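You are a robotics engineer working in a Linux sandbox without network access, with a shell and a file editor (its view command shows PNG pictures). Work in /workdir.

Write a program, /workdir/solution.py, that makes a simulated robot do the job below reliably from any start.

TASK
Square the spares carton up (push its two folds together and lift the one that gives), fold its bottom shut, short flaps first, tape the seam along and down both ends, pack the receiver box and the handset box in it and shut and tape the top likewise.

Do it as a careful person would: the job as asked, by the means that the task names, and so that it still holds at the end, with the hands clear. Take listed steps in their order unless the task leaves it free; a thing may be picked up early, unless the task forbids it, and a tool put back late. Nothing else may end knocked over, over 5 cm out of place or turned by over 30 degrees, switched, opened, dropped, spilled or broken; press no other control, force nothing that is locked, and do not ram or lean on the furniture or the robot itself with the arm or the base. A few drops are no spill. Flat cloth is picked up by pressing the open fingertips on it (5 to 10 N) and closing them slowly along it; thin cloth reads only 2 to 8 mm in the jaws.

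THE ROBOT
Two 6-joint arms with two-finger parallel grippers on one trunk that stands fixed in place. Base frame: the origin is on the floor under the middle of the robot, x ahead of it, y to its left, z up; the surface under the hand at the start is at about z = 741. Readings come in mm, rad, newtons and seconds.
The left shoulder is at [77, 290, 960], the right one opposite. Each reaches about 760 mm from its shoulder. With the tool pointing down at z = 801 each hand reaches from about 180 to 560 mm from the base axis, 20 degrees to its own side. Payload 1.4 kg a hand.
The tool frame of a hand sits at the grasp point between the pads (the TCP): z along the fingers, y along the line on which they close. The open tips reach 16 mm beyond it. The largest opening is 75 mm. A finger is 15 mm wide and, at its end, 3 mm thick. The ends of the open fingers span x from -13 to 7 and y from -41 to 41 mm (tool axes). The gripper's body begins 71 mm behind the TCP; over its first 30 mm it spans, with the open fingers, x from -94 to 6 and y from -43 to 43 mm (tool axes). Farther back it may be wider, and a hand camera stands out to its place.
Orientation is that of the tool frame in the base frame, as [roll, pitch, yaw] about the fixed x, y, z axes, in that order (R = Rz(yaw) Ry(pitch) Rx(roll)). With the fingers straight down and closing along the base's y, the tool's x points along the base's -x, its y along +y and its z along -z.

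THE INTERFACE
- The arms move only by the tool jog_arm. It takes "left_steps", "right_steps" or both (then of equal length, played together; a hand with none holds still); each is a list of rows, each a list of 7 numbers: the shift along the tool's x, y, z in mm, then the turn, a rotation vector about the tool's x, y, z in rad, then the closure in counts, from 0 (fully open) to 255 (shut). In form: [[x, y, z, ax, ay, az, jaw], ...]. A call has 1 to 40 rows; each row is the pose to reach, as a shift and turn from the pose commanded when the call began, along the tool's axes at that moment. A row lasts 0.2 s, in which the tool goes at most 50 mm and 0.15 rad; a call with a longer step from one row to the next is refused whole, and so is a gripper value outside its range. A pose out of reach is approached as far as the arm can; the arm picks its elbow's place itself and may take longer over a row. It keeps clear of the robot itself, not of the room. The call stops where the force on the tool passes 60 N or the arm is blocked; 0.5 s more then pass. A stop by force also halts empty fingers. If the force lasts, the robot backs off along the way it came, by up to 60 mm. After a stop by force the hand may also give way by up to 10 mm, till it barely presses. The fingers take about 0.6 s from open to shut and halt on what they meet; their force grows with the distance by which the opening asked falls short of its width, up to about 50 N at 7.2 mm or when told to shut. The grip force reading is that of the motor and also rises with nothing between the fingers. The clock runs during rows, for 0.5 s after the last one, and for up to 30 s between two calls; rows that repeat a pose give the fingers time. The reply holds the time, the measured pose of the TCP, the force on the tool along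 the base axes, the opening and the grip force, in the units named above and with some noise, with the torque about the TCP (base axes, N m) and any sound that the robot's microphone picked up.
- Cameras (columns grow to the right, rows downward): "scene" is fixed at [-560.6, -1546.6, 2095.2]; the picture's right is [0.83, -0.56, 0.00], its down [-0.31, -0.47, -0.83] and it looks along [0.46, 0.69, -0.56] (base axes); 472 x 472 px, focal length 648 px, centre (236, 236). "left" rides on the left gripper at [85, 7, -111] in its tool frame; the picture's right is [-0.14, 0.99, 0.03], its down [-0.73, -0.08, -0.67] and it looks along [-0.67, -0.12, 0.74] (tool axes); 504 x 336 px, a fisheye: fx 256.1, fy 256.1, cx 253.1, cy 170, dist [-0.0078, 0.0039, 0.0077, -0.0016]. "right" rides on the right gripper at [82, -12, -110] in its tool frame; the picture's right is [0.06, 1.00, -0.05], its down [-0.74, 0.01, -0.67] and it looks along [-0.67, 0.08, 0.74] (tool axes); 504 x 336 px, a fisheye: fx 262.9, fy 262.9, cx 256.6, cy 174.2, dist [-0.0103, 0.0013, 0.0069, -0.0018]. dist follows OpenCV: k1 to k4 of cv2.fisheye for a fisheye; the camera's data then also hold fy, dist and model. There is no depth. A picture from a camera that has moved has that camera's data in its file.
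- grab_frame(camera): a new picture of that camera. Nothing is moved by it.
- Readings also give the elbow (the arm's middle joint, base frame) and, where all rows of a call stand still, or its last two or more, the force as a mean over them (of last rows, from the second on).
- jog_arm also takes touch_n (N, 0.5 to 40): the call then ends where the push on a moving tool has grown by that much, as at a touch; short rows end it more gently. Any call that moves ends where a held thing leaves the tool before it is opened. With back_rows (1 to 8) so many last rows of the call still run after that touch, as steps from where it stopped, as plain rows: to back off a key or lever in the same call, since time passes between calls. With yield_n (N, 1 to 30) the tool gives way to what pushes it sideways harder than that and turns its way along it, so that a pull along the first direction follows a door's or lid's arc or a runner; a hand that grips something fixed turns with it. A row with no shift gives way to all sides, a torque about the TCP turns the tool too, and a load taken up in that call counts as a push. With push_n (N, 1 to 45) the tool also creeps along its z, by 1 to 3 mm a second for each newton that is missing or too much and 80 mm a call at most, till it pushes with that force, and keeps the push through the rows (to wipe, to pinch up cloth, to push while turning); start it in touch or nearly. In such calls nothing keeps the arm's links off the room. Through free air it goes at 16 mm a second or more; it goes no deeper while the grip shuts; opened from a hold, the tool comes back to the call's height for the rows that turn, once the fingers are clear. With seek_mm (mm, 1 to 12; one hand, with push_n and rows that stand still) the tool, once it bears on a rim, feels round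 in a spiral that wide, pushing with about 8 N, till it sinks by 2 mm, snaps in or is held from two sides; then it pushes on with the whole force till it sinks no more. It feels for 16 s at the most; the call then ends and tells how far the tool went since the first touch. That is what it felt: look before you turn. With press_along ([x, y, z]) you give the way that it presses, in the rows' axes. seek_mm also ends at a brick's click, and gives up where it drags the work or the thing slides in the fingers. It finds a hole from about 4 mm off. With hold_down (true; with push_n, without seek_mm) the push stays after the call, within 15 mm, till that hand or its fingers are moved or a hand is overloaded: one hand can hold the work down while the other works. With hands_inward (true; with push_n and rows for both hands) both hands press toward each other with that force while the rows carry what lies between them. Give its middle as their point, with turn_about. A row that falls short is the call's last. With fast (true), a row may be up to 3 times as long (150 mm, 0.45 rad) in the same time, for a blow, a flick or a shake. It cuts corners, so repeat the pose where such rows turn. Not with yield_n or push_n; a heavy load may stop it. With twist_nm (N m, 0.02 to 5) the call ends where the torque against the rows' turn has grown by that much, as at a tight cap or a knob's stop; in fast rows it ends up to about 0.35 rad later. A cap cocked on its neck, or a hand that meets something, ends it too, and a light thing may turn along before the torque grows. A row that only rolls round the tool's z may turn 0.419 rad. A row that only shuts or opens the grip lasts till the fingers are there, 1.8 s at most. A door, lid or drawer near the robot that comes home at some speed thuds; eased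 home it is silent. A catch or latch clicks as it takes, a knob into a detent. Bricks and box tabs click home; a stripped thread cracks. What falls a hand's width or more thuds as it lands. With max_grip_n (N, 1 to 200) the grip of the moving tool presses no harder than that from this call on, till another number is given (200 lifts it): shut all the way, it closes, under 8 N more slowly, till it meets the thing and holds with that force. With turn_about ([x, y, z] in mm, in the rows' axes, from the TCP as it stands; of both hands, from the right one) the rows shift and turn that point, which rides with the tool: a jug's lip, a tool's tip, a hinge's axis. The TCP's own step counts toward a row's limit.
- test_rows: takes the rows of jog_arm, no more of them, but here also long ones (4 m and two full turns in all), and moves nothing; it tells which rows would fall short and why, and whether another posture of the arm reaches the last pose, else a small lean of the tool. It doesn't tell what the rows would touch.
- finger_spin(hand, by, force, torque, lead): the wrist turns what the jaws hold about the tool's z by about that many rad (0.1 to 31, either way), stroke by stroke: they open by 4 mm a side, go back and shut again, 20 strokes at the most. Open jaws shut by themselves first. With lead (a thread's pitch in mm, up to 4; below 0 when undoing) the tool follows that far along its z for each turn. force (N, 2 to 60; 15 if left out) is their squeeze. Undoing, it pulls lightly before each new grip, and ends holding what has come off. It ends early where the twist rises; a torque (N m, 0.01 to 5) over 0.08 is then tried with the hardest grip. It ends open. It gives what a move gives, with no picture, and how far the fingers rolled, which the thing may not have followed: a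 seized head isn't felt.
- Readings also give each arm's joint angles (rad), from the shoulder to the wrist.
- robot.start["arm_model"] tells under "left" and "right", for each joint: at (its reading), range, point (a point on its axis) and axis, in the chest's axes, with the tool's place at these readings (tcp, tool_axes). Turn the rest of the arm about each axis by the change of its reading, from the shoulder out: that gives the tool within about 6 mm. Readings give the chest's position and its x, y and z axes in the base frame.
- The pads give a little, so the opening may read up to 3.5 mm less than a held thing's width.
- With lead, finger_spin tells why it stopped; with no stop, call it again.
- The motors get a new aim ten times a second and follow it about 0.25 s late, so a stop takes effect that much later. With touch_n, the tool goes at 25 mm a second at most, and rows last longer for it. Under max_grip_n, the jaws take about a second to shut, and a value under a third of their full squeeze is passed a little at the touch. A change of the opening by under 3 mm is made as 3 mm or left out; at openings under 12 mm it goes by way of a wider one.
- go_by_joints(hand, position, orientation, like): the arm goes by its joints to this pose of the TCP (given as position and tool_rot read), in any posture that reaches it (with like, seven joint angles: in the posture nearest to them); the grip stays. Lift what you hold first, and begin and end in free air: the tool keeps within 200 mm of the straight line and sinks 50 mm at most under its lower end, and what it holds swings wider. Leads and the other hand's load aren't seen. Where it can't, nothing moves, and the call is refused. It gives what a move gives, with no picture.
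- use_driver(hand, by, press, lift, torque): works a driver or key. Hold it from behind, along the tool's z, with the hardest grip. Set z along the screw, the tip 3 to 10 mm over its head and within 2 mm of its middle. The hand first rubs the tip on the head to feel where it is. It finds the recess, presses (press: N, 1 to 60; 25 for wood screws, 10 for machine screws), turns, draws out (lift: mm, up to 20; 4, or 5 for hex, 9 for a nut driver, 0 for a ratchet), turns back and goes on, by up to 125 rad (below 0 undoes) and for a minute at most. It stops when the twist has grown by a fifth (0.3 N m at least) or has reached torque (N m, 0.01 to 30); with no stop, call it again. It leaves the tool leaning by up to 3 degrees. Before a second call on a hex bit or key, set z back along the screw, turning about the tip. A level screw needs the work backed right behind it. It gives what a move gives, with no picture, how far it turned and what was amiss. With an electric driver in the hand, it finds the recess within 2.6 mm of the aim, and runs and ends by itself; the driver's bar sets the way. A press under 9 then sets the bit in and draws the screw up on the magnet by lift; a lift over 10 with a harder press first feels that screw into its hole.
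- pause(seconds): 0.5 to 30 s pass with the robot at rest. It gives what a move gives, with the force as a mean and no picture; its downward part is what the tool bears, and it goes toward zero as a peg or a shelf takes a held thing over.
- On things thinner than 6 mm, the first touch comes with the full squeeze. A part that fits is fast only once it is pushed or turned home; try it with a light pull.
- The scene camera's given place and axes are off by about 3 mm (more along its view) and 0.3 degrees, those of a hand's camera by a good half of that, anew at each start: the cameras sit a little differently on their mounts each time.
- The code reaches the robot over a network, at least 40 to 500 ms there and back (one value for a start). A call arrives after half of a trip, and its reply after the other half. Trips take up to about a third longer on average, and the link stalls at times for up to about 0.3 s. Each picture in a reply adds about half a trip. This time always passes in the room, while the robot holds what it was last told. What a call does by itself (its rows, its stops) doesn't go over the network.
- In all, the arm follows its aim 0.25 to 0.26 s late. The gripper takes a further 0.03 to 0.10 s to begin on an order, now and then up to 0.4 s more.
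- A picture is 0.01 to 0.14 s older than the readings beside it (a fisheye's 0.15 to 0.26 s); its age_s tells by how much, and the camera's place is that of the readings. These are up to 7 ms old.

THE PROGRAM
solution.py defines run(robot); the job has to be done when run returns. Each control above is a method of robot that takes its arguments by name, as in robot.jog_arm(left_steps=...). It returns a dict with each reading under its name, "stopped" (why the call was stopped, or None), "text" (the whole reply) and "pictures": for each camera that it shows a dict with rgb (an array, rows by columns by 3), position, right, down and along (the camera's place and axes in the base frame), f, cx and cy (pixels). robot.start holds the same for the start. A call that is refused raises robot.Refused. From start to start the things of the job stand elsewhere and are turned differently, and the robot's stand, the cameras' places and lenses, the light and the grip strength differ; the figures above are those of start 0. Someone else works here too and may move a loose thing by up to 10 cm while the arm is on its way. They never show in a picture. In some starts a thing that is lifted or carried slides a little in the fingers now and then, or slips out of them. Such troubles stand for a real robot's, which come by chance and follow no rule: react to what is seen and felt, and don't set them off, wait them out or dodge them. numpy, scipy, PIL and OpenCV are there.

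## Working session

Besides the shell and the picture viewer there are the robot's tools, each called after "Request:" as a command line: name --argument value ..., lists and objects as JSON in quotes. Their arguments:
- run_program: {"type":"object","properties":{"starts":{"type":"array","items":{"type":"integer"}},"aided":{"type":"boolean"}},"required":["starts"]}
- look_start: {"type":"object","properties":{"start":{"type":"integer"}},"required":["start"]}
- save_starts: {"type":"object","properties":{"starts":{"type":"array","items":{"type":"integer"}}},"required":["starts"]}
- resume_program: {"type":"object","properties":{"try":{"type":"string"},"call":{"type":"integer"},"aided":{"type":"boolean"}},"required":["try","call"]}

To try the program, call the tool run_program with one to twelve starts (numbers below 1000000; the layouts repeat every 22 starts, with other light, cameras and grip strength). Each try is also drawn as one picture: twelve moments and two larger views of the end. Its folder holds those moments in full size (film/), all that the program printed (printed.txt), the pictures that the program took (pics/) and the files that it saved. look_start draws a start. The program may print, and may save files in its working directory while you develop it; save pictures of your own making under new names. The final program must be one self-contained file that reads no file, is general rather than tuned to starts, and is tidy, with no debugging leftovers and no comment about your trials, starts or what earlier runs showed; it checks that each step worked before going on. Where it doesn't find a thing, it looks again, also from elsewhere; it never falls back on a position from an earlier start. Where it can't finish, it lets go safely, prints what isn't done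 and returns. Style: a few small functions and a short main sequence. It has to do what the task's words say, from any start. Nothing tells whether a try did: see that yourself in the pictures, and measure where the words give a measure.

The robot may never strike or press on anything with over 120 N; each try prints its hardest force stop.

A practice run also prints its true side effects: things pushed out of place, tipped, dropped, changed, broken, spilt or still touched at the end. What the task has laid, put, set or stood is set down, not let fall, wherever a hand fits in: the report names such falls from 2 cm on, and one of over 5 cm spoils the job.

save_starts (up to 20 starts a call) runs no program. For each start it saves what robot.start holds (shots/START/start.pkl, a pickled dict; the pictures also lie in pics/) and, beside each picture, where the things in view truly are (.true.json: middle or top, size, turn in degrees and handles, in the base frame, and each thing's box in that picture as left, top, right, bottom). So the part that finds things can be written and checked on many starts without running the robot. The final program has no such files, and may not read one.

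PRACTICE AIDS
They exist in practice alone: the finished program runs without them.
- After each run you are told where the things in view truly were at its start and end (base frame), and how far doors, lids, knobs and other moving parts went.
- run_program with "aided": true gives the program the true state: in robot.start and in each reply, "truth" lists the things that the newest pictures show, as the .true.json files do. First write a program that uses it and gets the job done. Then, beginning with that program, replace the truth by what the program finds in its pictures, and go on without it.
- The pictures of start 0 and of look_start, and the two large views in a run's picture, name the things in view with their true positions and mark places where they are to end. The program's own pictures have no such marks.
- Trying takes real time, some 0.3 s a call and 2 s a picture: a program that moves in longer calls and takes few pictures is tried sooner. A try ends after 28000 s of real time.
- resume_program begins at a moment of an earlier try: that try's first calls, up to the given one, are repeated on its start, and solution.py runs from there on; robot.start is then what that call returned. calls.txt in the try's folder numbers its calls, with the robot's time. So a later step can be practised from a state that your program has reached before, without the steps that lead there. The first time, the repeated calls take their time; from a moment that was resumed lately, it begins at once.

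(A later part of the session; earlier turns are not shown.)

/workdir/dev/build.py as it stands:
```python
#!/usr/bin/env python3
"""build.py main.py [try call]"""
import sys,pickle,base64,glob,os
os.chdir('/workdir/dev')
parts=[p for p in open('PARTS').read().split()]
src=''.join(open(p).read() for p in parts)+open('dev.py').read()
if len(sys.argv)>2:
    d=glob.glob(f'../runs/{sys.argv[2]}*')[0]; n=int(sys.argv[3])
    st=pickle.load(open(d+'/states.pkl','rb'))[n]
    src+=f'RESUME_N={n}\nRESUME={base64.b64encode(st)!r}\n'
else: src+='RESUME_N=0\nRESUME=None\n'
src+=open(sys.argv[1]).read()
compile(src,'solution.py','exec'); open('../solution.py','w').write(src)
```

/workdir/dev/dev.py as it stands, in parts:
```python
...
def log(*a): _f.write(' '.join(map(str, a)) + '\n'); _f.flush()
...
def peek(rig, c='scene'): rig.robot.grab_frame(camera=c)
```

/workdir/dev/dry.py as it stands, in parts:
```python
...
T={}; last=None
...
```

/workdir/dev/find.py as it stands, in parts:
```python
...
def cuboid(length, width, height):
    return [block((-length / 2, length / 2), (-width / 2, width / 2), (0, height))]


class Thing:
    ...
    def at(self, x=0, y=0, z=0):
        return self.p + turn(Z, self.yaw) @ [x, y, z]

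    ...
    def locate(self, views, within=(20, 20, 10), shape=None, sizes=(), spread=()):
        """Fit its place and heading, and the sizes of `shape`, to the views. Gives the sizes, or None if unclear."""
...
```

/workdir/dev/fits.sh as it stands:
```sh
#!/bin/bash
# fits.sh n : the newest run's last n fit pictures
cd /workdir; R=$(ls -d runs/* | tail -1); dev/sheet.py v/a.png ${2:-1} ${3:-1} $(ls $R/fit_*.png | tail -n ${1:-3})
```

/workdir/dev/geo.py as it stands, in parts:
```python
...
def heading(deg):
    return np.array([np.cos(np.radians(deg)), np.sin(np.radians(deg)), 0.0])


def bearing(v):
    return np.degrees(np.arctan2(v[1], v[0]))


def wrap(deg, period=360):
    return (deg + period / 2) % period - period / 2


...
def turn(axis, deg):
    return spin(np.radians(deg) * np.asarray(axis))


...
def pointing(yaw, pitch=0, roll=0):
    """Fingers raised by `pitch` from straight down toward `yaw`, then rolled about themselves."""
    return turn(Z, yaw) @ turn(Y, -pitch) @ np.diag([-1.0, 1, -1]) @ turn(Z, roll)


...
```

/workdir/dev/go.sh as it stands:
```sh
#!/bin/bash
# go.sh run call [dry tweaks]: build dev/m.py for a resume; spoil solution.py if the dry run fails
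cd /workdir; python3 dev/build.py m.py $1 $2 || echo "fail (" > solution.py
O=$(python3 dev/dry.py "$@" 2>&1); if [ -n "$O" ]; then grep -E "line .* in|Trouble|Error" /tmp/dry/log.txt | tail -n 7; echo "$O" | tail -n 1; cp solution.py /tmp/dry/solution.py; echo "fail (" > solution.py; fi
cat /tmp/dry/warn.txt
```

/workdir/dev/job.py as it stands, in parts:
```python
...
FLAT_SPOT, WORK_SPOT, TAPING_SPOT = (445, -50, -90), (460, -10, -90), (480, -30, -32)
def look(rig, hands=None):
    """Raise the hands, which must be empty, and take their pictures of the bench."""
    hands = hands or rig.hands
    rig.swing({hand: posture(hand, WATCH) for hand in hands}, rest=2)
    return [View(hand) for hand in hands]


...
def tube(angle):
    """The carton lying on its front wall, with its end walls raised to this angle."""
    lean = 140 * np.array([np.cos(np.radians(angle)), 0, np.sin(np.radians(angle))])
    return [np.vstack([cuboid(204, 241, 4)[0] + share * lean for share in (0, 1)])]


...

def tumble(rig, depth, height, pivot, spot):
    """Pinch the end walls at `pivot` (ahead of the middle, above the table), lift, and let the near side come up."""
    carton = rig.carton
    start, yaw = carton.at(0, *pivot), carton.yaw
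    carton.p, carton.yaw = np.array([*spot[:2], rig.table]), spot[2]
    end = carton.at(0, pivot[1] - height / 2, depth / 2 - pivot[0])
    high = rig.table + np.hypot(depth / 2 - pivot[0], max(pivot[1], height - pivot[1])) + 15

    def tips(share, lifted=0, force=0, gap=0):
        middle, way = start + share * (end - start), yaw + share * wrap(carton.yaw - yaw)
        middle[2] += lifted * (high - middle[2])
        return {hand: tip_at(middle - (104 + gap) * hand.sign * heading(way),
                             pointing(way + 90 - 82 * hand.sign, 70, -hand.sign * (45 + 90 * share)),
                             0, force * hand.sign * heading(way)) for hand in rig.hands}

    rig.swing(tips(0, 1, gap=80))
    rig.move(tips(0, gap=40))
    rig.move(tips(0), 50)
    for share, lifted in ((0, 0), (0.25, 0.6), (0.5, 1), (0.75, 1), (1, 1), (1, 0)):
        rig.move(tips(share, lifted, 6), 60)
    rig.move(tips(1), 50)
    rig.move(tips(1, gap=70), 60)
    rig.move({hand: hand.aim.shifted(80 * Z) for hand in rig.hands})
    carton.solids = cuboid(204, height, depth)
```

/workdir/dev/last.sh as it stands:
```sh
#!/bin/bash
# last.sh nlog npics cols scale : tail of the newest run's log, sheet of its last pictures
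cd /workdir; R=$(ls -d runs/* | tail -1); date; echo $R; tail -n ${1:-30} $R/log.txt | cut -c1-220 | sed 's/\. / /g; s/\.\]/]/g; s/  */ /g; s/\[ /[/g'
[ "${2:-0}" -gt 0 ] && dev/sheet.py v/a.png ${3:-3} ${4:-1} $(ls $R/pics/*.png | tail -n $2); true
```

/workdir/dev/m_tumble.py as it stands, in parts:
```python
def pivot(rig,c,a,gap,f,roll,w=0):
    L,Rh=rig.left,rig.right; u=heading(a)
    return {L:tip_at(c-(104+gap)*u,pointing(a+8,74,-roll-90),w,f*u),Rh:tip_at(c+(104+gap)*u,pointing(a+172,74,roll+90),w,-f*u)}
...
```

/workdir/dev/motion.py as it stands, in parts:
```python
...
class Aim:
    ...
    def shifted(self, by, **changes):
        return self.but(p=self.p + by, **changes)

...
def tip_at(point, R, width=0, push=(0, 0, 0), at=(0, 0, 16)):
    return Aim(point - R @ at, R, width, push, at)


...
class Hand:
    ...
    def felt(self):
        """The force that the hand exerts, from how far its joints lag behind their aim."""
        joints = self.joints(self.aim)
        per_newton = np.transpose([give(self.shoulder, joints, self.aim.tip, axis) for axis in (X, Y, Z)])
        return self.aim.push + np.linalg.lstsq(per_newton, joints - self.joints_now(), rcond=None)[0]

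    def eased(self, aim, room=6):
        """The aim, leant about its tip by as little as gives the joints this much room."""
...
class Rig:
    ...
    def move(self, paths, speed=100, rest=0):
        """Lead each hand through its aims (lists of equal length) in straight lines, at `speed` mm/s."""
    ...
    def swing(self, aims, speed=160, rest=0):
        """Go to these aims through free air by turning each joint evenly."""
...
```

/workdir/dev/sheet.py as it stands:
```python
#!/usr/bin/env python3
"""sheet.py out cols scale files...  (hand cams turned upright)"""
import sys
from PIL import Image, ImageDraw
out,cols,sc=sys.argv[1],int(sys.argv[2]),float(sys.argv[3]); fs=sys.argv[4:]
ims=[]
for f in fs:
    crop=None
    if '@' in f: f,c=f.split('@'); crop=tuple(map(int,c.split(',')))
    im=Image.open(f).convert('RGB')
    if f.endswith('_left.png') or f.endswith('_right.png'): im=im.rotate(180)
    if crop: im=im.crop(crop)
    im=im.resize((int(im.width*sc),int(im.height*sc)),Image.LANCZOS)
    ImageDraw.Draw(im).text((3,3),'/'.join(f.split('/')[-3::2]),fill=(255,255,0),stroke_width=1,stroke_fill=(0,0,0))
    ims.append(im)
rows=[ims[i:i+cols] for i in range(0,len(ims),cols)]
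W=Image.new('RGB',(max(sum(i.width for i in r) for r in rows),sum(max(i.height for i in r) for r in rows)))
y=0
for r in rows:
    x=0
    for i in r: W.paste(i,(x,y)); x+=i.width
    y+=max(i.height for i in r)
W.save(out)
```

View /workdir/v/a.png

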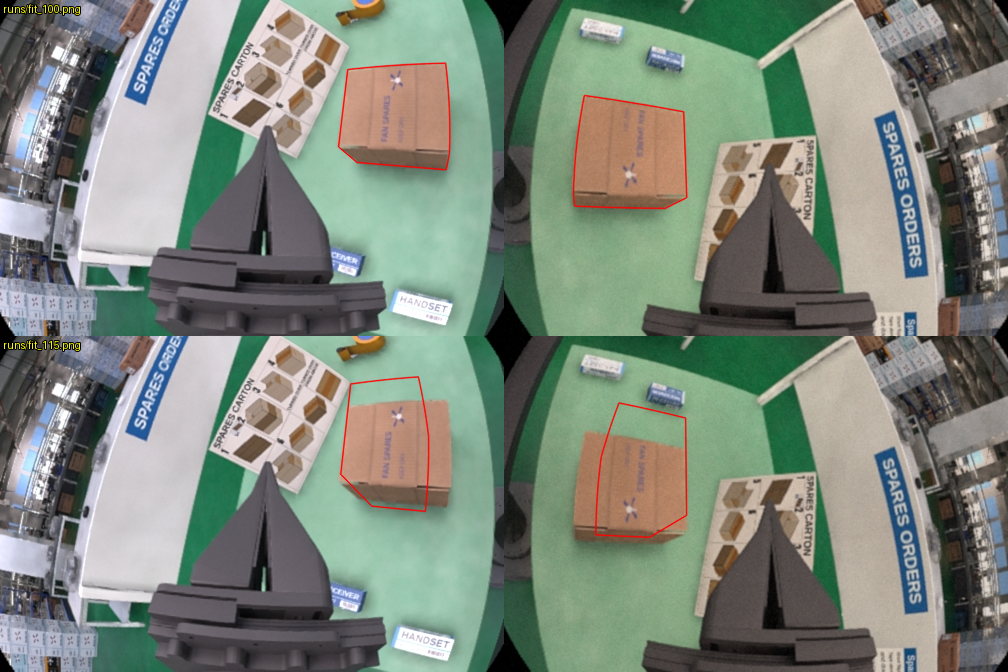

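```bash
cd /workdir; cat > dev/m.py <<'E'
def main(rig):
    L,Rh,c=rig.left,rig.right,rig.carton
    peek(rig)
    for k in range(8):
        rig.move({h:h.aim.shifted(8*Z+3*X) for h in rig.hands},40)
        if k in(0,3,7): peek(rig)
    peek(rig,'left'); peek(rig,'right')
E
dev/go.sh 064 104
```

```text
(no output)
```

Request:
resume_program --try "064_start18" --call 104 --aided true

```text
start 18: the program ran to its end; ended at 220 s after 14 calls; force stops 0; side effects: sp carton right is still touched; sp carton left is still touched; picture: runs/065_start18/film.png
truly, at the start (base frame, mm): spares carton middle [400.0, -87.0, 737.0], turned -86.0 degrees; receiver box middle [541.0, 118.0, 754.0], turned 78.0 degrees; spares carton inside top [355.0, -90.0, 808.0], turned -86.0 degrees; handset box middle [370.0, 162.0, 751.0], turned 178.0 degrees; spares carton back wall middle [408.0, -227.0, 745.0], turned to 178.0 degrees (shut 90.0, open 0.0); spares carton back bottom flap middle [322.0, -232.0, 745.0], turned to 0.0 degrees (shut 90.0, open 0.0); spares carton front bottom flap middle [314.0, -93.0, 737.0], turned to 0.0 degrees (shut 90.0, open 0.0); spares carton left wall middle [398.0, -57.0, 743.0], turned to 2.0 degrees (shut 90.0, open 0.0); spares carton left bottom flap middle [316.0, -62.0, 743.0], turned to 0.0 degrees (shut 90.0, open 0.0); spares carton back top flap middle [494.0, -222.0, 745.0], turned to 0.0 degrees (shut 90.0, open 0.0); spares carton front top flap middle [486.0, -82.0, 737.0], turned to 0.0 degrees (shut 90.0, open 0.0); spares carton left top flap middle [480.0, -52.0, 743.0], turned to 0.0 degrees (shut 90.0, open 0.0); carton leaflet middle [798.0, -151.0, 868.0], turned -107.0 degrees
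truly, at the end (base frame, mm): spares carton middle [454.0, -30.0, 737.0], turned -89.0 degrees; receiver box middle [556.0, 333.0, 754.0], turned 180.0 degrees; handset box middle [324.0, 389.0, 751.0], turned -179.0 degrees; spares carton left wall middle [451.0, 73.0, 809.0], turned to 90.5 degrees (shut 90.0, open 0.0); spares carton right wall middle [456.0, -131.0, 809.0], turned to 90.5 degrees (shut 90.0, open 0.0); spares carton left bottom flap middle [369.0, 71.0, 809.0], turned to 0.0 degrees (shut 90.0, open 0.0); spares carton right bottom flap middle [373.0, -133.0, 808.0], turned to 0.0 degrees (shut 90.0, open 0.0); spares carton back wall middle [453.0, -28.0, 880.0], turned to 89.5 degrees (shut 90.0, open 0.0); spares carton left top flap middle [534.0, 74.0, 809.0], turned to 0.9 degrees (shut 90.0, open 0.0); spares carton right top flap middle [538.0, -129.0, 808.0], turned to 0.0 degrees (shut 90.0, open 0.0); spares carton back bottom flap middle [367.0, -30.0, 880.0], turned to 0.0 degrees (shut 90.0, open 0.0); spares carton back top flap middle [540.0, -27.0, 880.0], turned to 0.0 degrees (shut 90.0, open 0.0); spares carton front bottom flap middle [367.0, -32.0, 737.0], turned to 0.0 degrees (shut 90.0, open 0.0); spares carton front top flap middle [540.0, -28.0, 737.0], turned to 0.0 degrees (shut 90.0, open 0.0); carton leaflet middle [798.0, -151.0, 868.0], turned -107.0 degrees; blue tape gun middle [558.0, -539.0, 764.0], turned 61.0 degrees
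truly, parts that move: spares carton back wall turns from 90 (shut) to 0 (open) degrees: 178 at the start, 45 to 178 on the way, 89.5 at the end; spares carton back bottom flap turns from 90 (shut) to 0 (open) degrees: 0 at the start, 0 to 0 on the way, 0 at the end; spares carton front bottom flap turns from 90 (shut) to 0 (open) degrees: 0 at the start, 0 to 0 on the way, 0 at the end; spares carton left wall turns from 90 (shut) to 0 (open) degrees: 2 at the start, 2 to 135 on the way, 90.5 at the end; spares carton left bottom flap turns from 90 (shut) to 0 (open) degrees: 0 at the start, 0 to 0 on the way, 0 at the end; spares carton back top flap turns from 90 (shut) to 0 (open) degrees: 0 at the start, 0 to 0 on the way, 0 at the end; spares carton front top flap turns from 90 (shut) to 0 (open) degrees: 0 at the start, 0 to 0 on the way, 0 at the end; spares carton left top flap turns from 90 (shut) to 0 (open) degrees: 0 at the start, 0 to 0.9 on the way, 0.9 at the end
```

```bash
cd /workdir; dev/last.sh 105 5 3
```

```text
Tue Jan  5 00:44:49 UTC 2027
runs/065_start18
#105 grab scene
 lW=91 rW=91 spa[454, -30, 737]y-89t0
#106 jog_ 211.1 L [408 76 818] e [-0.8 0.8 -2.9] [0 1 0] w0 f [0.2 -6.1 0.8] R [410 -132 818] e [-0.3 -0.4 -1.7] [-0 1 -0] w0 f [0.3 6.3 0.2]
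#107 grab scene
#108 jog_ 212.4 L [411 76 826] e [-0.1 0.4 -3.6] [0 1 0] w0 f [0.1 -5.6 0.9] R [413 -132 826] e [-0.1 -0.5 -1.3] [-0 1 -0] w0 f [0.6 6.5 0.1]
 lW=91 rW=91 spa[454, -31, 737]y-88t0
#109 jog_ 213.5 L [414 76 834] e [1.1 0.3 -2.7] [1 0 0] w0 f [0 -5.7 1 ] R [416 -132 834] e [-0.1 -0.4 -1.3] [-0 1 -0] w0 f [0.4 6.3 0.2]
#110 jog_ 214.6 L [417 76 842] e [0.5 -0.3 -2 ] [0 0 -0] w0 f [0.4 -5.9 1 ] R [419 -132 842] e [-0.6 -0.4 -2.1] [-0 1 -0] w0 f [0.5 6.2 0.3]
 lW=91 rW=91 spa[454, -30, 737]y-89t0
#111 grab scene
#112 jog_ 215.9 L [420 76 850] e [0.3 0 -2.3] [1 0 0] w0 f [0.3 -6 1 ] R [422 -132 850] e [-0.2 0.3 -0.9] [-0 1 -0] w0 f [0.5 6.2 0.3]
#113 jog_ 217.0 L [423 76 858] e [0.7 0.3 -1.8] [0 -0 0] w0 f [0.1 -6 0.6] R [425 -132 858] e [-0.7 0.3 -1.8] [-0 1 -0] w0 f [0.2 5.7 0.4]
#114 jog_ 218.0 L [426 76 866] e [0.4 0.3 -2.3] [0 -0 0] w0 f [-0 -5.8 0.7] R [428 -132 866] e [-1.2 0.4 -1.4] [-0 1 -0] w0 f [0.2 5.8 0.4]
#115 jog_ 219.3 L [429 76 874] e [0.1 0.3 -2.4] [0 0 0] w0 f [0.1 -5.9 0.7] R [431 -132 874] e [-0.9 0.3 -1.2] [-0 1 -0] w0 f [0 5.8 0.3]
 lW=90 rW=90 spa[454, -30, 737]y-89t0
#116 grab scene
#117 grab left
#118 grab right
```

View /workdir/v/a.png

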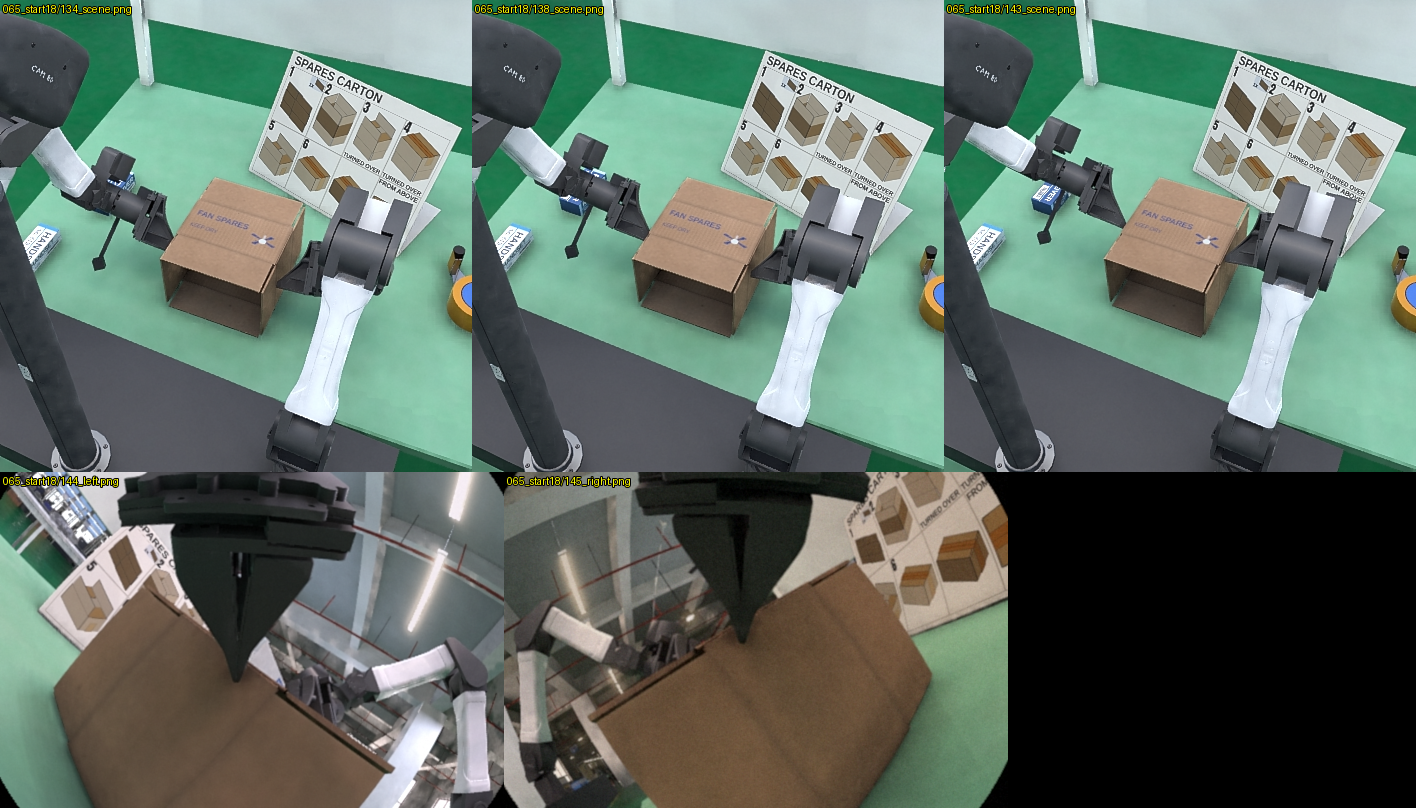

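```bash
cd /workdir; cat > dev/m.py <<'E'
def main(rig):
    L,Rh,c=rig.left,rig.right,rig.carton
    u=heading(c.yaw); peek(rig)
    def tips(off,pitch,roll,w,gap,f,up=0):
        return {h:tip_at(c.at(-(104+gap)*h.sign,-20,80+up),pointing(c.yaw+90-(90-off)*h.sign,pitch,-h.sign*roll),w,f*h.sign*u) for h in rig.hands}
    rig.move({h:h.aim.shifted(-8*h.sign*u,push=0*Z) for h in rig.hands})
    for k in((8,74,45,0),(8,70,45,0),(8,80,45,0),(0,74,45,0),(15,74,45,0),(8,62,45,0),(8,74,90,0),(0,74,90,0),(20,74,90,0),(8,62,90,0),(25,62,90,0),(8,50,90,0),(8,74,135,0),(8,62,135,0),(8,70,45,20),(20,62,45,0),(0,62,0,0)):
        rig.move(tips(*k,8,0)); rig.move(tips(*k,0,6)); rig.move(tips(*k,0,6,15),50)
        n=L.aim.R.T@u; T=rig.robot.T
        log('RES',k,np.degrees(np.arctan2(n[:2],n[2])).round(),[T[f'spares carton {s} wall']['centre'][2]-809 for s in('left','right')],T['spares carton back wall']['centre'][2]-880,L.felt(),Rh.felt())
        rig.move(tips(*k,0,6),50); rig.move(tips(*k,8,0))
E
dev/go.sh 064 104
```

```text
(no output)
```

Request:
resume_program --try "064_start18" --call 104 --aided true

```text
start 18: the program ran to its end; ended at 320 s after 87 calls; force stops 0; side effects: none; picture: runs/066_start18/film.png
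truly, at the start (base frame, mm): spares carton middle [400.0, -87.0, 737.0], turned -86.0 degrees; receiver box middle [541.0, 118.0, 754.0], turned 78.0 degrees; spares carton inside top [355.0, -90.0, 808.0], turned -86.0 degrees; handset box middle [370.0, 162.0, 751.0], turned 178.0 degrees; spares carton back wall middle [408.0, -227.0, 745.0], turned to 178.0 degrees (shut 90.0, open 0.0); spares carton back bottom flap middle [322.0, -232.0, 745.0], turned to 0.0 degrees (shut 90.0, open 0.0); spares carton front bottom flap middle [314.0, -93.0, 737.0], turned to 0.0 degrees (shut 90.0, open 0.0); spares carton left wall middle [398.0, -57.0, 743.0], turned to 2.0 degrees (shut 90.0, open 0.0); spares carton left bottom flap middle [316.0, -62.0, 743.0], turned to 0.0 degrees (shut 90.0, open 0.0); spares carton back top flap middle [494.0, -222.0, 745.0], turned to 0.0 degrees (shut 90.0, open 0.0); spares carton front top flap middle [486.0, -82.0, 737.0], turned to 0.0 degrees (shut 90.0, open 0.0); spares carton left top flap middle [480.0, -52.0, 743.0], turned to 0.0 degrees (shut 90.0, open 0.0); carton leaflet middle [798.0, -151.0, 868.0], turned -107.0 degrees
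truly, at the end (base frame, mm): spares carton middle [479.0, 23.0, 737.0], turned -90.0 degrees; receiver box middle [556.0, 333.0, 754.0], turned 180.0 degrees; handset box middle [324.0, 389.0, 751.0], turned -179.0 degrees; spares carton left bottom flap middle [396.0, 97.0, 804.0], turned to 0.0 degrees (shut 90.0, open 0.0); spares carton left wall middle [479.0, 98.0, 804.0], turned to 67.7 degrees (shut 90.0, open 0.0); spares carton right wall middle [480.0, -105.0, 803.0], turned to 67.7 degrees (shut 90.0, open 0.0); spares carton right bottom flap middle [398.0, -106.0, 803.0], turned to 0.0 degrees (shut 90.0, open 0.0); spares carton back wall middle [480.0, -30.0, 870.0], turned to 112.3 degrees (shut 90.0, open 0.0); spares carton back bottom flap middle [393.0, -31.0, 870.0], turned to 0.0 degrees (shut 90.0, open 0.0); spares carton left top flap middle [561.0, 98.0, 804.0], turned to 0.9 degrees (shut 90.0, open 0.0); spares carton right top flap middle [563.0, -105.0, 803.0], turned to -0.0 degrees (shut 90.0, open 0.0); spares carton front bottom flap middle [393.0, 22.0, 737.0], turned to 0.2 degrees (shut 90.0, open 0.0); spares carton back top flap middle [566.0, -29.0, 870.0], turned to 0.0 degrees (shut 90.0, open 0.0); spares carton front top flap middle [566.0, 24.0, 737.0], turned to 0.7 degrees (shut 90.0, open 0.0); carton leaflet middle [798.0, -151.0, 868.0], turned -107.0 degrees; blue tape gun middle [558.0, -539.0, 764.0], turned 61.0 degrees
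truly, parts that move: spares carton back wall turns from 90 (shut) to 0 (open) degrees: 178 at the start, 89.1 to 178 on the way, 112.3 at the end; spares carton back bottom flap turns from 90 (shut) to 0 (open) degrees: 0 at the start, 0 to 0 on the way, 0 at the end; spares carton front bottom flap turns from 90 (shut) to 0 (open) degrees: 0 at the start, 0 to 0.2 on the way, 0.2 at the end; spares carton left wall turns from 90 (shut) to 0 (open) degrees: 2 at the start, 2 to 90.9 on the way, 67.7 at the end; spares carton left bottom flap turns from 90 (shut) to 0 (open) degrees: 0 at the start, 0 to 0 on the way, 0 at the end; spares carton back top flap turns from 90 (shut) to 0 (open) degrees: 0 at the start, 0 to 0 on the way, 0 at the end; spares carton front top flap turns from 90 (shut) to 0 (open) degrees: 0 at the start, 0 to 0.8 on the way, 0.7 at the end; spares carton left top flap turns from 90 (shut) to 0 (open) degrees: 0 at the start, 0 to 0.9 on the way, 0.9 at the end
```

```bash
cd /workdir; dev/last.sh 305 | grep RES
```

```text
RES (8, 74, 45, 0) [-6 -17] [7.0, 10.0] 9.0 [0.8 -6.9 0.2] [0.2 5.5 0.3]
RES (8, 70, 45, 0) [-9 -20] [0.0, 0.0] 0.0 [0.1 -6 -0.3] [0.3 6.3 -0.1]
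RES (8, 80, 45, 0) [-1 -13] [9.0, 9.0] 10.0 [0.7 -6.2 1 ] [-0.9 4.7 -0.5]
RES (0, 74, 45, 0) [-11 -11] [6.0, 12.0] 10.0 [0.9 -6.2 0.8] [-0.3 6.1 -0.3]
RES (15, 74, 45, 0) [-0 -22] [9.0, 10.0] 10.0 [0.1 -4.9 0.3] [-0 5.9 0.7]
RES (8, 62, 45, 0) [-15 -26] [0.0, -1.0] 0.0 [-0.1 -6 0 ] [0.2 6.4 0.3]
RES (8, 74, 90, 0) [8 -16] [8.0, 12.0] 10.0 [0.5 -6.2 0.3] [0.1 6.1 -0.2]
RES (0, 74, 90, 0) [-0 -16] [9.0, 9.0] 10.0 [-1.6 -4 -0.1] [0.5 5.8 -0.4]
RES (20, 74, 90, 0) [21 -16] [8.0, 8.0] 8.0 [0.3 -6.3 0.5] [-0.2 6.8 0.3]
RES (8, 62, 90, 0) [9 -28] [3.0, 33.0] 11.0 [0.4 -2.4 0.6] [0.5 2.3 1.5]
RES (25, 62, 90, 0) [28 -28] [-4.0, 4.0] -6.0 [-0.4 -4.8 0.3] [-0.3 5.8 0.5]
RES (8, 50, 90, 0) [10 -40] [-5.0, 1.0] -9.0 [0.3 -5.1 -0.6] [-0.1 5 1.2]
RES (8, 74, 135, 0) [17 -6] [2.0, 4.0] 2.0 [0.6 -6.5 0.2] [0.5 6.5 -0.2]
RES (8, 62, 135, 0) [26 -15] [-4.0, 44.0] 17.0 [-0.9 -0.2 0.5] [0.3 1 1.5]
RES (8, 70, 45, 20) [-9 -20] [-6.0, 7.0] -5.0 [0.7 -6.4 -1 ] [-0.3 6.3 0.4]
RES (20, 62, 45, 0) [-5 -34] [-6.0, 4.0] -7.0 [0.4 -5.3 -0.7] [-1.1 4 1.7]
RES (0, 62, 0, 0) [-28 0] [-2.0, 64.0] 30.0 [-0.2 -2.6 0.8] [0.1 2.9 1 ]
```

```bash
cd /workdir
sed -i 's/pointing(way + 90 - 82 \* hand.sign, 70, -hand.sign \* (45 + 90 \* share))/pointing(way + 90 - 80 * hand.sign, 78, -hand.sign * (55 + 90 * share))/' dev/job.py
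cat > dev/m.py <<'E'
def main(rig):
    L,Rh,c=rig.left,rig.right,rig.carton
    c.p=np.array([454.1,-28,736]); c.yaw=-89.5
    tumble(rig,241,144,(-48,74),WORK_SPOT); c.locate(look(rig),(60,60,25))
E
dev/go.sh 064 100
```

```text
(no output)
```

Request:
resume_program --try "064_start18" --call 100 --aided true

```text
start 18: the program ran to its end; ended at 230 s after 15 calls; force stops 0; side effects: none; picture: runs/067_start18/film.png
truly, at the start (base frame, mm): spares carton middle [400.0, -87.0, 737.0], turned -86.0 degrees; receiver box middle [541.0, 118.0, 754.0], turned 78.0 degrees; spares carton inside top [355.0, -90.0, 808.0], turned -86.0 degrees; handset box middle [370.0, 162.0, 751.0], turned 178.0 degrees; spares carton back wall middle [408.0, -227.0, 745.0], turned to 178.0 degrees (shut 90.0, open 0.0); spares carton back bottom flap middle [322.0, -232.0, 745.0], turned to 0.0 degrees (shut 90.0, open 0.0); spares carton front bottom flap middle [314.0, -93.0, 737.0], turned to 0.0 degrees (shut 90.0, open 0.0); spares carton left wall middle [398.0, -57.0, 743.0], turned to 2.0 degrees (shut 90.0, open 0.0); spares carton left bottom flap middle [316.0, -62.0, 743.0], turned to 0.0 degrees (shut 90.0, open 0.0); spares carton back top flap middle [494.0, -222.0, 745.0], turned to 0.0 degrees (shut 90.0, open 0.0); spares carton front top flap middle [486.0, -82.0, 737.0], turned to 0.0 degrees (shut 90.0, open 0.0); spares carton left top flap middle [480.0, -52.0, 743.0], turned to 0.0 degrees (shut 90.0, open 0.0); carton leaflet middle [798.0, -151.0, 868.0], turned -107.0 degrees
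truly, at the end (base frame, mm): spares carton middle [277.0, -11.0, 856.0], turned -89.0 degrees; receiver box middle [556.0, 333.0, 754.0], turned 180.0 degrees; spares carton inside top [349.0, -10.0, 901.0], turned -89.0 degrees; handset box middle [324.0, 389.0, 751.0], turned -179.0 degrees; spares carton right bottom flap middle [350.0, -113.0, 939.0], turned to 1.4 degrees (shut 90.0, open 0.0); spares carton left bottom flap middle [348.0, 89.0, 939.0], turned to 1.5 degrees (shut 90.0, open 0.0); spares carton back bottom flap middle [421.0, -12.0, 943.0], turned to 0.1 degrees (shut 90.0, open 0.0); spares carton front bottom flap middle [277.0, -11.0, 943.0], turned to -0.0 degrees (shut 90.0, open 0.0); spares carton right wall middle [350.0, -114.0, 856.0], turned to 88.8 degrees (shut 90.0, open 0.0)
truly, parts that move: spares carton back wall turns from 90 (shut) to 0 (open) degrees: 178 at the start, 45 to 178 on the way, 91.2 at the end; spares carton back bottom flap turns from 90 (shut) to 0 (open) degrees: 0 at the start, 0 to 0.1 on the way, 0.1 at the end; spares carton front bottom flap turns from 90 (shut) to 0 (open) degrees: 0 at the start, 0 to 0 on the way, -0 at the end; spares carton left wall turns from 90 (shut) to 0 (open) degrees: 2 at the start, 2 to 135 on the way, 88.8 at the end; spares carton left bottom flap turns from 90 (shut) to 0 (open) degrees: 0 at the start, 0 to 3.4 on the way, 1.5 at the end; spares carton back top flap turns from 90 (shut) to 0 (open) degrees: 0 at the start, 0 to 9.8 on the way, 1.2 at the end; spares carton front top flap turns from 90 (shut) to 0 (open) degrees: 0 at the start, 0 to 0.8 on the way, 0.8 at the end; spares carton left top flap turns from 90 (shut) to 0 (open) degrees: 0 at the start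, 0 to 0.9 on the way, 0.9 at the end
```

```bash
cd /workdir; dev/last.sh 105; dev/fits.sh 3
```

```text
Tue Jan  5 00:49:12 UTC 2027
runs/067_start18
#101 jog_ 203.5 L [404 156 935] e [0.6 0.4 -2.5] [0 -0 -0] w0 f [-0.1 0.3 0.3] R [408 -212 935] e [-3.7 0.8 -0.7] [0 1 0] w0 f [0.9 -0.5 -0.1]
 lW=91 rW=91
#102 jog_ 205.7 L [405 116 810] e [-2 -0.5 -1 ] [0 1 -0] w0 f [0.2 0.2 0.4] R [407 -172 810] e [-1.1 -0.7 0.1] [-0 0 -0] w0 f [-0.5 0.4 0 ]
#103 jog_ 207.3 L [405 76 810] e [-2.3 0.7 -0.6] [0 1 -0] w0 f [0.5 -0.8 0.2] R [407 -132 810] e [-0.5 -0.2 -0.8] [-0 0 -0] w0 f [-1.3 -0.8 -0.3]
 lW=90 rW=90
#104 jog_ 208.5 L [405 76 810] e [-2.4 0.5 -0.6] [-0 1 0] w0 f [0.3 -6.4 -0.1] R [407 -132 810] e [-1 0.4 -0.9] [-0 0 -0] w0 f [-1.6 4.5 -0.3]
#105 jog_ 211.4 L [419 80 894] e [0.3 -0.6 -1.3] [0 0 -0] w0 f [0.3 -5.8 0.6] R [421 -128 894] e [1.6 0.7 -1.4] [-0 0 -0] w0 f [0.4 5.6 0.7]
 lB=3 lW=90 rB=2 rW=90
#106 jog_ 214.2 L [434 85 935] e [0.4 -0.2 -2.6] [0 1 -0] w0 f [0.9 -6.4 1.2] R [435 -123 935] e [-0.4 0.8 -2.8] [-0 1 -0] w0 f [0.3 5.5 0.8]
#107 jog_ 217.0 L [448 89 935] e [0.1 -0.5 -1.6] [0 0 -0] w0 f [0.4 -5.9 0.7] R [448 -119 935] e [3 0 -1] [-0 -1 -0] w0 f [-0.9 5.5 -0 ]
#108 jog_ 219.7 L [462 94 935] e [1 -0.1 -1.9] [0 0 -0] w0 f [0.7 -6.3 0.9] R [462 -114 935] e [-0.1 0.1 -2.3] [-0 0 -0] w0 f [-1.3 5.3 -0.4]
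#109 jog_ 221.0 L [462 94 904] e [0.2 -0.5 11.7] [-1 -2 -1] w0 f [0.5 -6.2 -1.3] R [462 -114 904] e [-1.2 0.4 9.4] [1 -1 1] w0 f [-1.1 5.3 -2.4]
 bT=10 lB=3 lW=90 rB=2 rW=90
#110 jog_ 222.1 L [462 94 904] e [1.3 1.7 9.2] [-1 -1 -1] w0 f [-0.5 -0.8 -2.6] R [462 -114 904] e [-0.9 -0.1 6.7] [1 -1 0] w0 f [-1.3 -0.5 -2.2]
 bT=5 lW=89 rW=89
#111 jog_ 224.1 L [462 164 904] e [0.5 -0.4 -0.9] [0 0 -0] w0 f [-0.2 0.3 0.1] R [462 -184 904] e [0 0.2 0.3] [-0 0 0] w0 f [3 0.8 -0.2]
 lW=89 rW=89
#112 jog_ 225.8 L [462 164 984] e [1 0.5 -1.5] [0 0 -0] w0 f [1.8 -0.9 0.6] R [462 -184 984] e [-0.1 -0.3 -1.6] [-0 -0 0] w0 f [1 0.6 0.1]
#113 jog_ 229.3 L [445 198 1279] e [-1.4 -0.8 3 ] [0 -0 0] w0 f [-0.5 -0.3 -0.4] R [447 -185 1275] e [-0.7 -0.9 0.5] [-0 0 0] w0 f [1.2 0.9 0.2]
 rW=89
#114 grab left
 rW=89 spa[277, -11, 856]y-89t90
#115 grab right
 SEEN carton [460 -10] -90.0 err [111 2] -0.6 clarity 0.08
```

View /workdir/v/a.png

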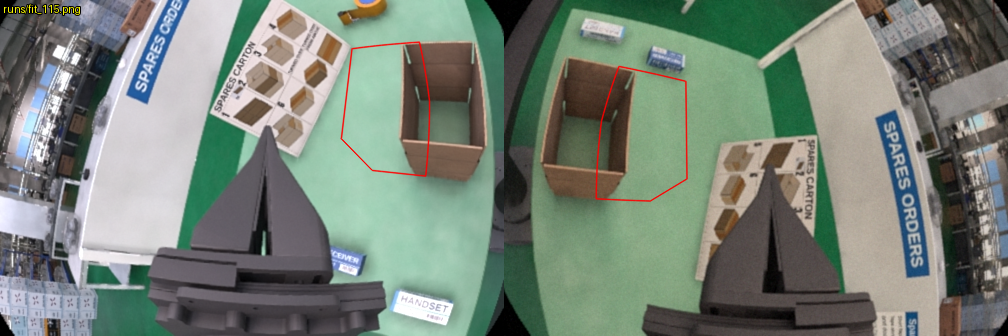

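```bash
cd /workdir; python3 - <<'E'
s=open('dev/job.py').read()
i=s.index("def tumble")
s=s[:i]+'''def tumble(rig, pivot):
    """Pinch the end walls at `pivot` (ahead of the middle, above the table) and roll the carton over its far edge."""
    carton = rig.carton
    _, depth, height = np.ptp(carton.solids[0], axis=0)
    start, yaw = carton.at(0, pivot[0]), carton.yaw
    carton.p, carton.yaw, carton.solids = np.array([*WORK_SPOT[:2], rig.table]), WORK_SPOT[2], cuboid(206, height, depth)
    end = carton.at(0, pivot[1] - height / 2)

    def tips(share, force=0, gap=0, up=0):
        rise = heading(90 * share) @ [pivot[1], depth / 2 - pivot[0], 0]
        middle, way = start + share * (end - start) + (rise + up) * Z, yaw + share * wrap(carton.yaw - yaw)
        return {hand: tip_at(middle - (104 + gap) * hand.sign * heading(way),
                             pointing(way + 90 - 80 * hand.sign, 78, -hand.sign * (55 + 90 * share)),
                             0, force * hand.sign * heading(way)) for hand in rig.hands}

    rig.swing(tips(0, gap=80, up=130))
    rig.move(tips(0, gap=30))
    rig.move(tips(0), 50)
    rig.move(in_turn(tips(share, 6, up=3 * (0 < share < 1)) for share in np.linspace(0, 1, 10)), 60)
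    rig.move(in_turn([tips(1), tips(1, gap=30)]), 50)
    rig.move(tips(1, gap=80, up=80))


def in_turn(steps):
    """The hands' paths through these steps, each of which gives an aim for each hand."""
    steps = list(steps)
    return {hand: [step[hand] for step in steps] for hand in steps[0]}


def on_flap(hinge, inward, angle, radius, gap):
    """A point over the outer face of a flap that is folded in by `angle`, and that face's normal."""
    M = turn(np.cross(Z, inward), angle)
    return hinge + M @ (radius * Z - (4 + gap) * inward), -M @ inward


def fold_short_flaps(rig, top):
    """Fold both short flaps in, then work each one well past level, so that it stays down."""
    carton = rig.carton

    def press(hand, angle, pitch, force=0, radius=50, gap=0):
        inward = hand.sign * heading(carton.yaw)
        point, normal = on_flap(carton.at(z=top - 6) - 100 * inward, inward, angle, radius, gap)
        return hand.eased(tip_at(point, pointing(bearing(inward), pitch), 56, -force * normal), 2)

    def both(*args, **kwargs):
        return {hand: press(hand, *args, **kwargs) for hand in rig.hands}

    rig.swing(both(0, 74, radius=130, gap=50))
    rig.move(both(0, 74, radius=56, gap=20))
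    rig.move(in_turn(both(angle, pitch, force, 54) for angle, pitch, force in (
        (0, 74, 0), (8, 74, 3), (15, 74, 5), (30, 63, 7), (65, 38, 6), (90, 38, 5))), 50); peek(rig)
    for hand, other in itertools.permutations(rig.hands):
        rig.move({other: press(other, 100, 60, 5, 38)}, 60)
        rig.move({hand: [press(hand, 90, 10, 4), press(hand, 115, 0, 4), press(hand, 140, 0, 4)]}, 60, rest=50); peek(rig)
        rig.move({hand: [press(hand, 115, 0), press(hand, 95, 10), press(hand, 90, 38)]}, 60)
    rig.move(both(60, 50, gap=30)); peek(rig)
    rig.move(both(0, 60, radius=130, gap=20))
'''
s=s.replace("cuboid(204, 241, 4)","cuboid(206, 241, 6)")
open('dev/job.py','w').write(s)
E
cat > dev/m.py <<'E'
def main(rig):
    L,Rh,c=rig.left,rig.right,rig.carton
    c.p=np.array([454.1,-28,736]); c.yaw=-89.5; c.solids=tube(90)
    tumble(rig,(-44,74)); assert c.locate(look(rig),(60,60,25)) is not None
    fold_short_flaps(rig,174); c.locate(look(rig),(60,60,25))
E
dev/go.sh 064 100
```

```text
(no output)
```

Request:
resume_program --try "064_start18" --call 100 --aided true

```text
start 18: the program ran to its end; ended at 299 s after 30 calls; force stops 0; side effects: none; picture: runs/068_start18/film.png
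truly, at the start (base frame, mm): spares carton middle [400.0, -87.0, 737.0], turned -86.0 degrees; receiver box middle [541.0, 118.0, 754.0], turned 78.0 degrees; spares carton inside top [355.0, -90.0, 808.0], turned -86.0 degrees; handset box middle [370.0, 162.0, 751.0], turned 178.0 degrees; spares carton back wall middle [408.0, -227.0, 745.0], turned to 178.0 degrees (shut 90.0, open 0.0); spares carton back bottom flap middle [322.0, -232.0, 745.0], turned to 0.0 degrees (shut 90.0, open 0.0); spares carton front bottom flap middle [314.0, -93.0, 737.0], turned to 0.0 degrees (shut 90.0, open 0.0); spares carton left wall middle [398.0, -57.0, 743.0], turned to 2.0 degrees (shut 90.0, open 0.0); spares carton left bottom flap middle [316.0, -62.0, 743.0], turned to 0.0 degrees (shut 90.0, open 0.0); spares carton back top flap middle [494.0, -222.0, 745.0], turned to 0.0 degrees (shut 90.0, open 0.0); spares carton front top flap middle [486.0, -82.0, 737.0], turned to 0.0 degrees (shut 90.0, open 0.0); spares carton left top flap middle [480.0, -52.0, 743.0], turned to 0.0 degrees (shut 90.0, open 0.0); carton leaflet middle [798.0, -151.0, 868.0], turned -107.0 degrees
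truly, at the end (base frame, mm): spares carton middle [396.0, 22.0, 856.0], turned -79.0 degrees; receiver box middle [556.0, 333.0, 754.0], turned 180.0 degrees; spares carton inside top [466.0, 36.0, 901.0], turned -79.0 degrees; handset box middle [324.0, 389.0, 751.0], turned -179.0 degrees; spares carton front bottom flap middle [396.0, 22.0, 943.0], turned to 0.0 degrees (shut 90.0, open 0.0); spares carton left bottom flap middle [453.0, 99.0, 907.0], turned to 84.1 degrees (shut 90.0, open 0.0); spares carton back bottom flap middle [538.0, 45.0, 943.0], turned to 0.0 degrees (shut 90.0, open 0.0); spares carton right bottom flap middle [480.0, -31.0, 904.0], turned to 88.0 degrees (shut 90.0, open 0.0); spares carton left wall middle [448.0, 134.0, 856.0], turned to 88.2 degrees (shut 90.0, open 0.0); spares carton right wall middle [486.0, -67.0, 856.0], turned to 88.2 degrees (shut 90.0, open 0.0)
truly, parts that move: spares carton back wall turns from 90 (shut) to 0 (open) degrees: 178 at the start, 88.7 to 178 on the way, 91.8 at the end; spares carton back bottom flap turns from 90 (shut) to 0 (open) degrees: 0 at the start, 0 to 0 on the way, 0 at the end; spares carton front bottom flap turns from 90 (shut) to 0 (open) degrees: 0 at the start, 0 to 0 on the way, 0 at the end; spares carton left wall turns from 90 (shut) to 0 (open) degrees: 2 at the start, 2 to 91.3 on the way, 88.2 at the end; spares carton left bottom flap turns from 90 (shut) to 0 (open) degrees: 0 at the start, 0 to 139.6 on the way, 84.1 at the end; spares carton back top flap turns from 90 (shut) to 0 (open) degrees: 0 at the start, 0 to 0.5 on the way, 0.5 at the end; spares carton front top flap turns from 90 (shut) to 0 (open) degrees: 0 at the start, 0 to 0.6 on the way, 0.3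 at the end; spares carton left top flap turns from 90 (shut) to 0 (open) degrees: 0 at the start, 0 to 0.9 on the way, 0.9 at the end
```

```bash
cd /workdir; dev/last.sh 105; dev/fits.sh 3
```

```text
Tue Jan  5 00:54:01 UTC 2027
runs/068_start18
#101 jog_ 203.6 L [408 156 940] e [1 0.3 -0.7] [0 -0 0] w0 f [0 -0.1 0.2] R [412 -212 940] e [-1.3 0.2 -0.9] [-0 0 0] w0 f [-0.1 -0.1 0.4]
 lW=91 rW=91 spa[453, -30, 737]y-89t0
#102 jog_ 205.7 L [409 106 810] e [-3.2 -0 -1.4] [-0 0 -0] w0 f [0.2 -0.1 0.1] R [411 -162 810] e [-0.5 -0.8 0.8] [-0 -0 -0] w0 f [0.2 0.7 -0.2]
#103 jog_ 207.2 L [409 76 810] e [-1.5 0.1 -0.2] [0 0 0] w0 f [-0.2 0.1 0.1] R [411 -132 810] e [-1.3 -0.8 -1.6] [-0 0 0] w0 f [1.3 1.3 0.6]
 lW=90 rW=90 spa[454, -31, 737]y-89t0
#104 jog_ 215.9 L [453 91 916] e [-0.2 -0.2 -0.5] [0 -0 -0] w0 f [0.9 -6.4 0.9] R [453 -117 916] e [0.3 -0.5 -1.6] [-0 0 -0] w0 f [-0.5 6 0.2]
 lW=87 rW=87 spa[388, -13, 860]y-89t82
#105 jog_ 218.0 L [461 94 900] e [1.1 -0.6 0.9] [-0 -1 -0] w0 f [-0.6 -5.4 -0.6] R [461 -114 900] e [-2.1 -0.5 0.3] [0 -0 0] w0 f [0.4 6.5 0.1]
 lW=87 rW=87 spa[389, -9, 856]y-90t90
#106 jog_ 219.9 L [461 124 900] e [0.2 0.3 -1.8] [0 0 0] w0 f [1.4 -0.8 1.3] R [461 -144 900] e [-0.5 -0.4 -0.3] [-0 0 -0] w0 f [-0.5 0 -0.1]
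 lW=87 rW=87 spa[390, -9, 856]y-90t90
#107 jog_ 221.6 L [461 174 980] e [0.9 -0.2 -1.1] [0 0 0] w0 f [-3.3 1.4 -0.2] R [461 -194 980] e [-0.5 -0 1.6] [0 0 -0] w0 f [0 0 -0.1]
#108 jog_ 225.1 L [445 198 1279] e [-0.6 -0.7 -0.7] [-0 -0 0] w0 f [-1.2 0.5 -0.4] R [447 -185 1275] e [-1 -0.5 1.1] [0 -0 0] w0 f [0.6 0.6 -0.2]
#109 grab left
#110 grab right
 SEEN carton [464.3 -11.1] -90.5 err [2.3 0.9] -1.1 clarity 0.79
#111 jog_ 232.3 L [466 143 1034] e [-1.8 -0.2 -0.9] [0 0 0] w56 f [0.1 0.1 0.3] R [463 -165 1034] e [-2.5 0.5 -3.1] [0 1 0] w56 f [0.4 -0.6 0.4]
#112 jog_ 234.2 L [465 113 960] e [0.2 -0.3 0.4] [0 -0 -0] w56 f [-0.2 0.2 0.1] R [463 -135 960] e [-2.2 -0.5 -2.9] [0 0 -0] w56 f [-0.4 -0.5 0.4]
#113 jog_ 241.0 L [465 35 908] e [-2.4 2.3 -7.3] [1 1 -0] w56 f [-0.2 0.4 -3.2] R [464 -57 908] e [-1.3 -3.8 -6.9] [-1 1 -0] w56 f [-0.3 0 -3.3]
 lB=101 lW=89 rB=100 rW=89 spa[387, -14, 856]y-89t90
#114 grab scene
#115 jog_ 243.7 R [464 -73 901] e [-3 -0.9 -5.7] [-1 1 0] w56 f [-0.2 -1.7 -3.7]
 lB=102 lW=89 rB=113 rW=89 spa[387, -14, 856]y-89t90
#116 jog_ 252.4 L [465 54 868] e [0 2.8 0.5] [0 0 0] w56 f [0.3 2.6 -2.7]
 lB=139 lW=90 rB=115 rW=90 spa[390, -9, 856]y-90t90
#117 jog_ 258.9 L [465 54 868] e [0.3 3 0.5] [0 0 0] w56 f [0.1 2.6 -2.7]
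 lB=140 lW=90 rB=115 rW=90 spa[390, -9, 856]y-90t90
#118 grab scene
#119 jog_ 263.9 L [465 39 908] e [0.4 -2.4 -0.2] [-0 -0 0] w56 f [-0.1 0.4 0.4]
 lB=93 lW=89 rB=112 rW=89 spa[389, -22, 856]y-90t90
#120 jog_ 266.3 L [465 51 901] e [-2.6 -0.5 -5.9] [1 0 -0] w56 f [-0.6 2.4 -3.3]
 lB=120 lW=89 rB=112 rW=89 spa[389, -22, 856]y-89t90
#121 jog_ 275.0 R [464 -76 868] e [-1.8 -8.2 -5.5] [-2 1 -0] w56 f [-0.5 -1.6 -0.7]
 lB=120 lW=88 rB=146 rW=88 spa[390, -21, 856]y-89t90
#122 jog_ 283.1 R [464 -76 868] e [-1.8 -8.2 -5.5] [-2 1 -0] w56 f [-0.5 -1.6 -0.7]
#123 grab scene
#124 jog_ 288.3 R [464 -61 908] e [-0.1 0.2 -1.3] [0 -0 0] w56 f [-0.2 -0.4 0.5]
 lB=120 lW=88 rB=94 rW=88 spa[391, -20, 856]y-89t90
#125 jog_ 290.0 L [465 63 958] e [-0.6 0.4 -1.8] [-0 1 0] w56 f [0.2 0.3 0.3] R [464 -85 958] e [-2.6 -0.8 -4.2] [-0 1 0] w56 f [0.2 -0.5 0.9]
 lB=84 lW=88 rB=88 rW=88 spa[396, 22, 856]y-79t90
#126 grab scene
#127 jog_ 291.9 L [465 113 1034] e [0.2 0.4 2.5] [0 -0 0] w56 f [0.2 -0.8 -0.5] R [463 -135 1034] e [0.2 -0.7 1.2] [-0 -0 -0] w56 f [-0 0.4 -0.3]
#128 jog_ 298.6 L [445 198 1279] e [-0.1 0.3 0.3] [0 0 0] w0 f [-0.1 -0.3 -0.1] R [447 -185 1275] e [-1.4 0 2.2] [-0 -0 -0] w0 f [0.4 0.6 -0.2]
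#129 grab left
#130 grab right
 SEEN carton [468.9 35.5] -80.2 err [1.9 2 ] -0.9 clarity 0.65
```

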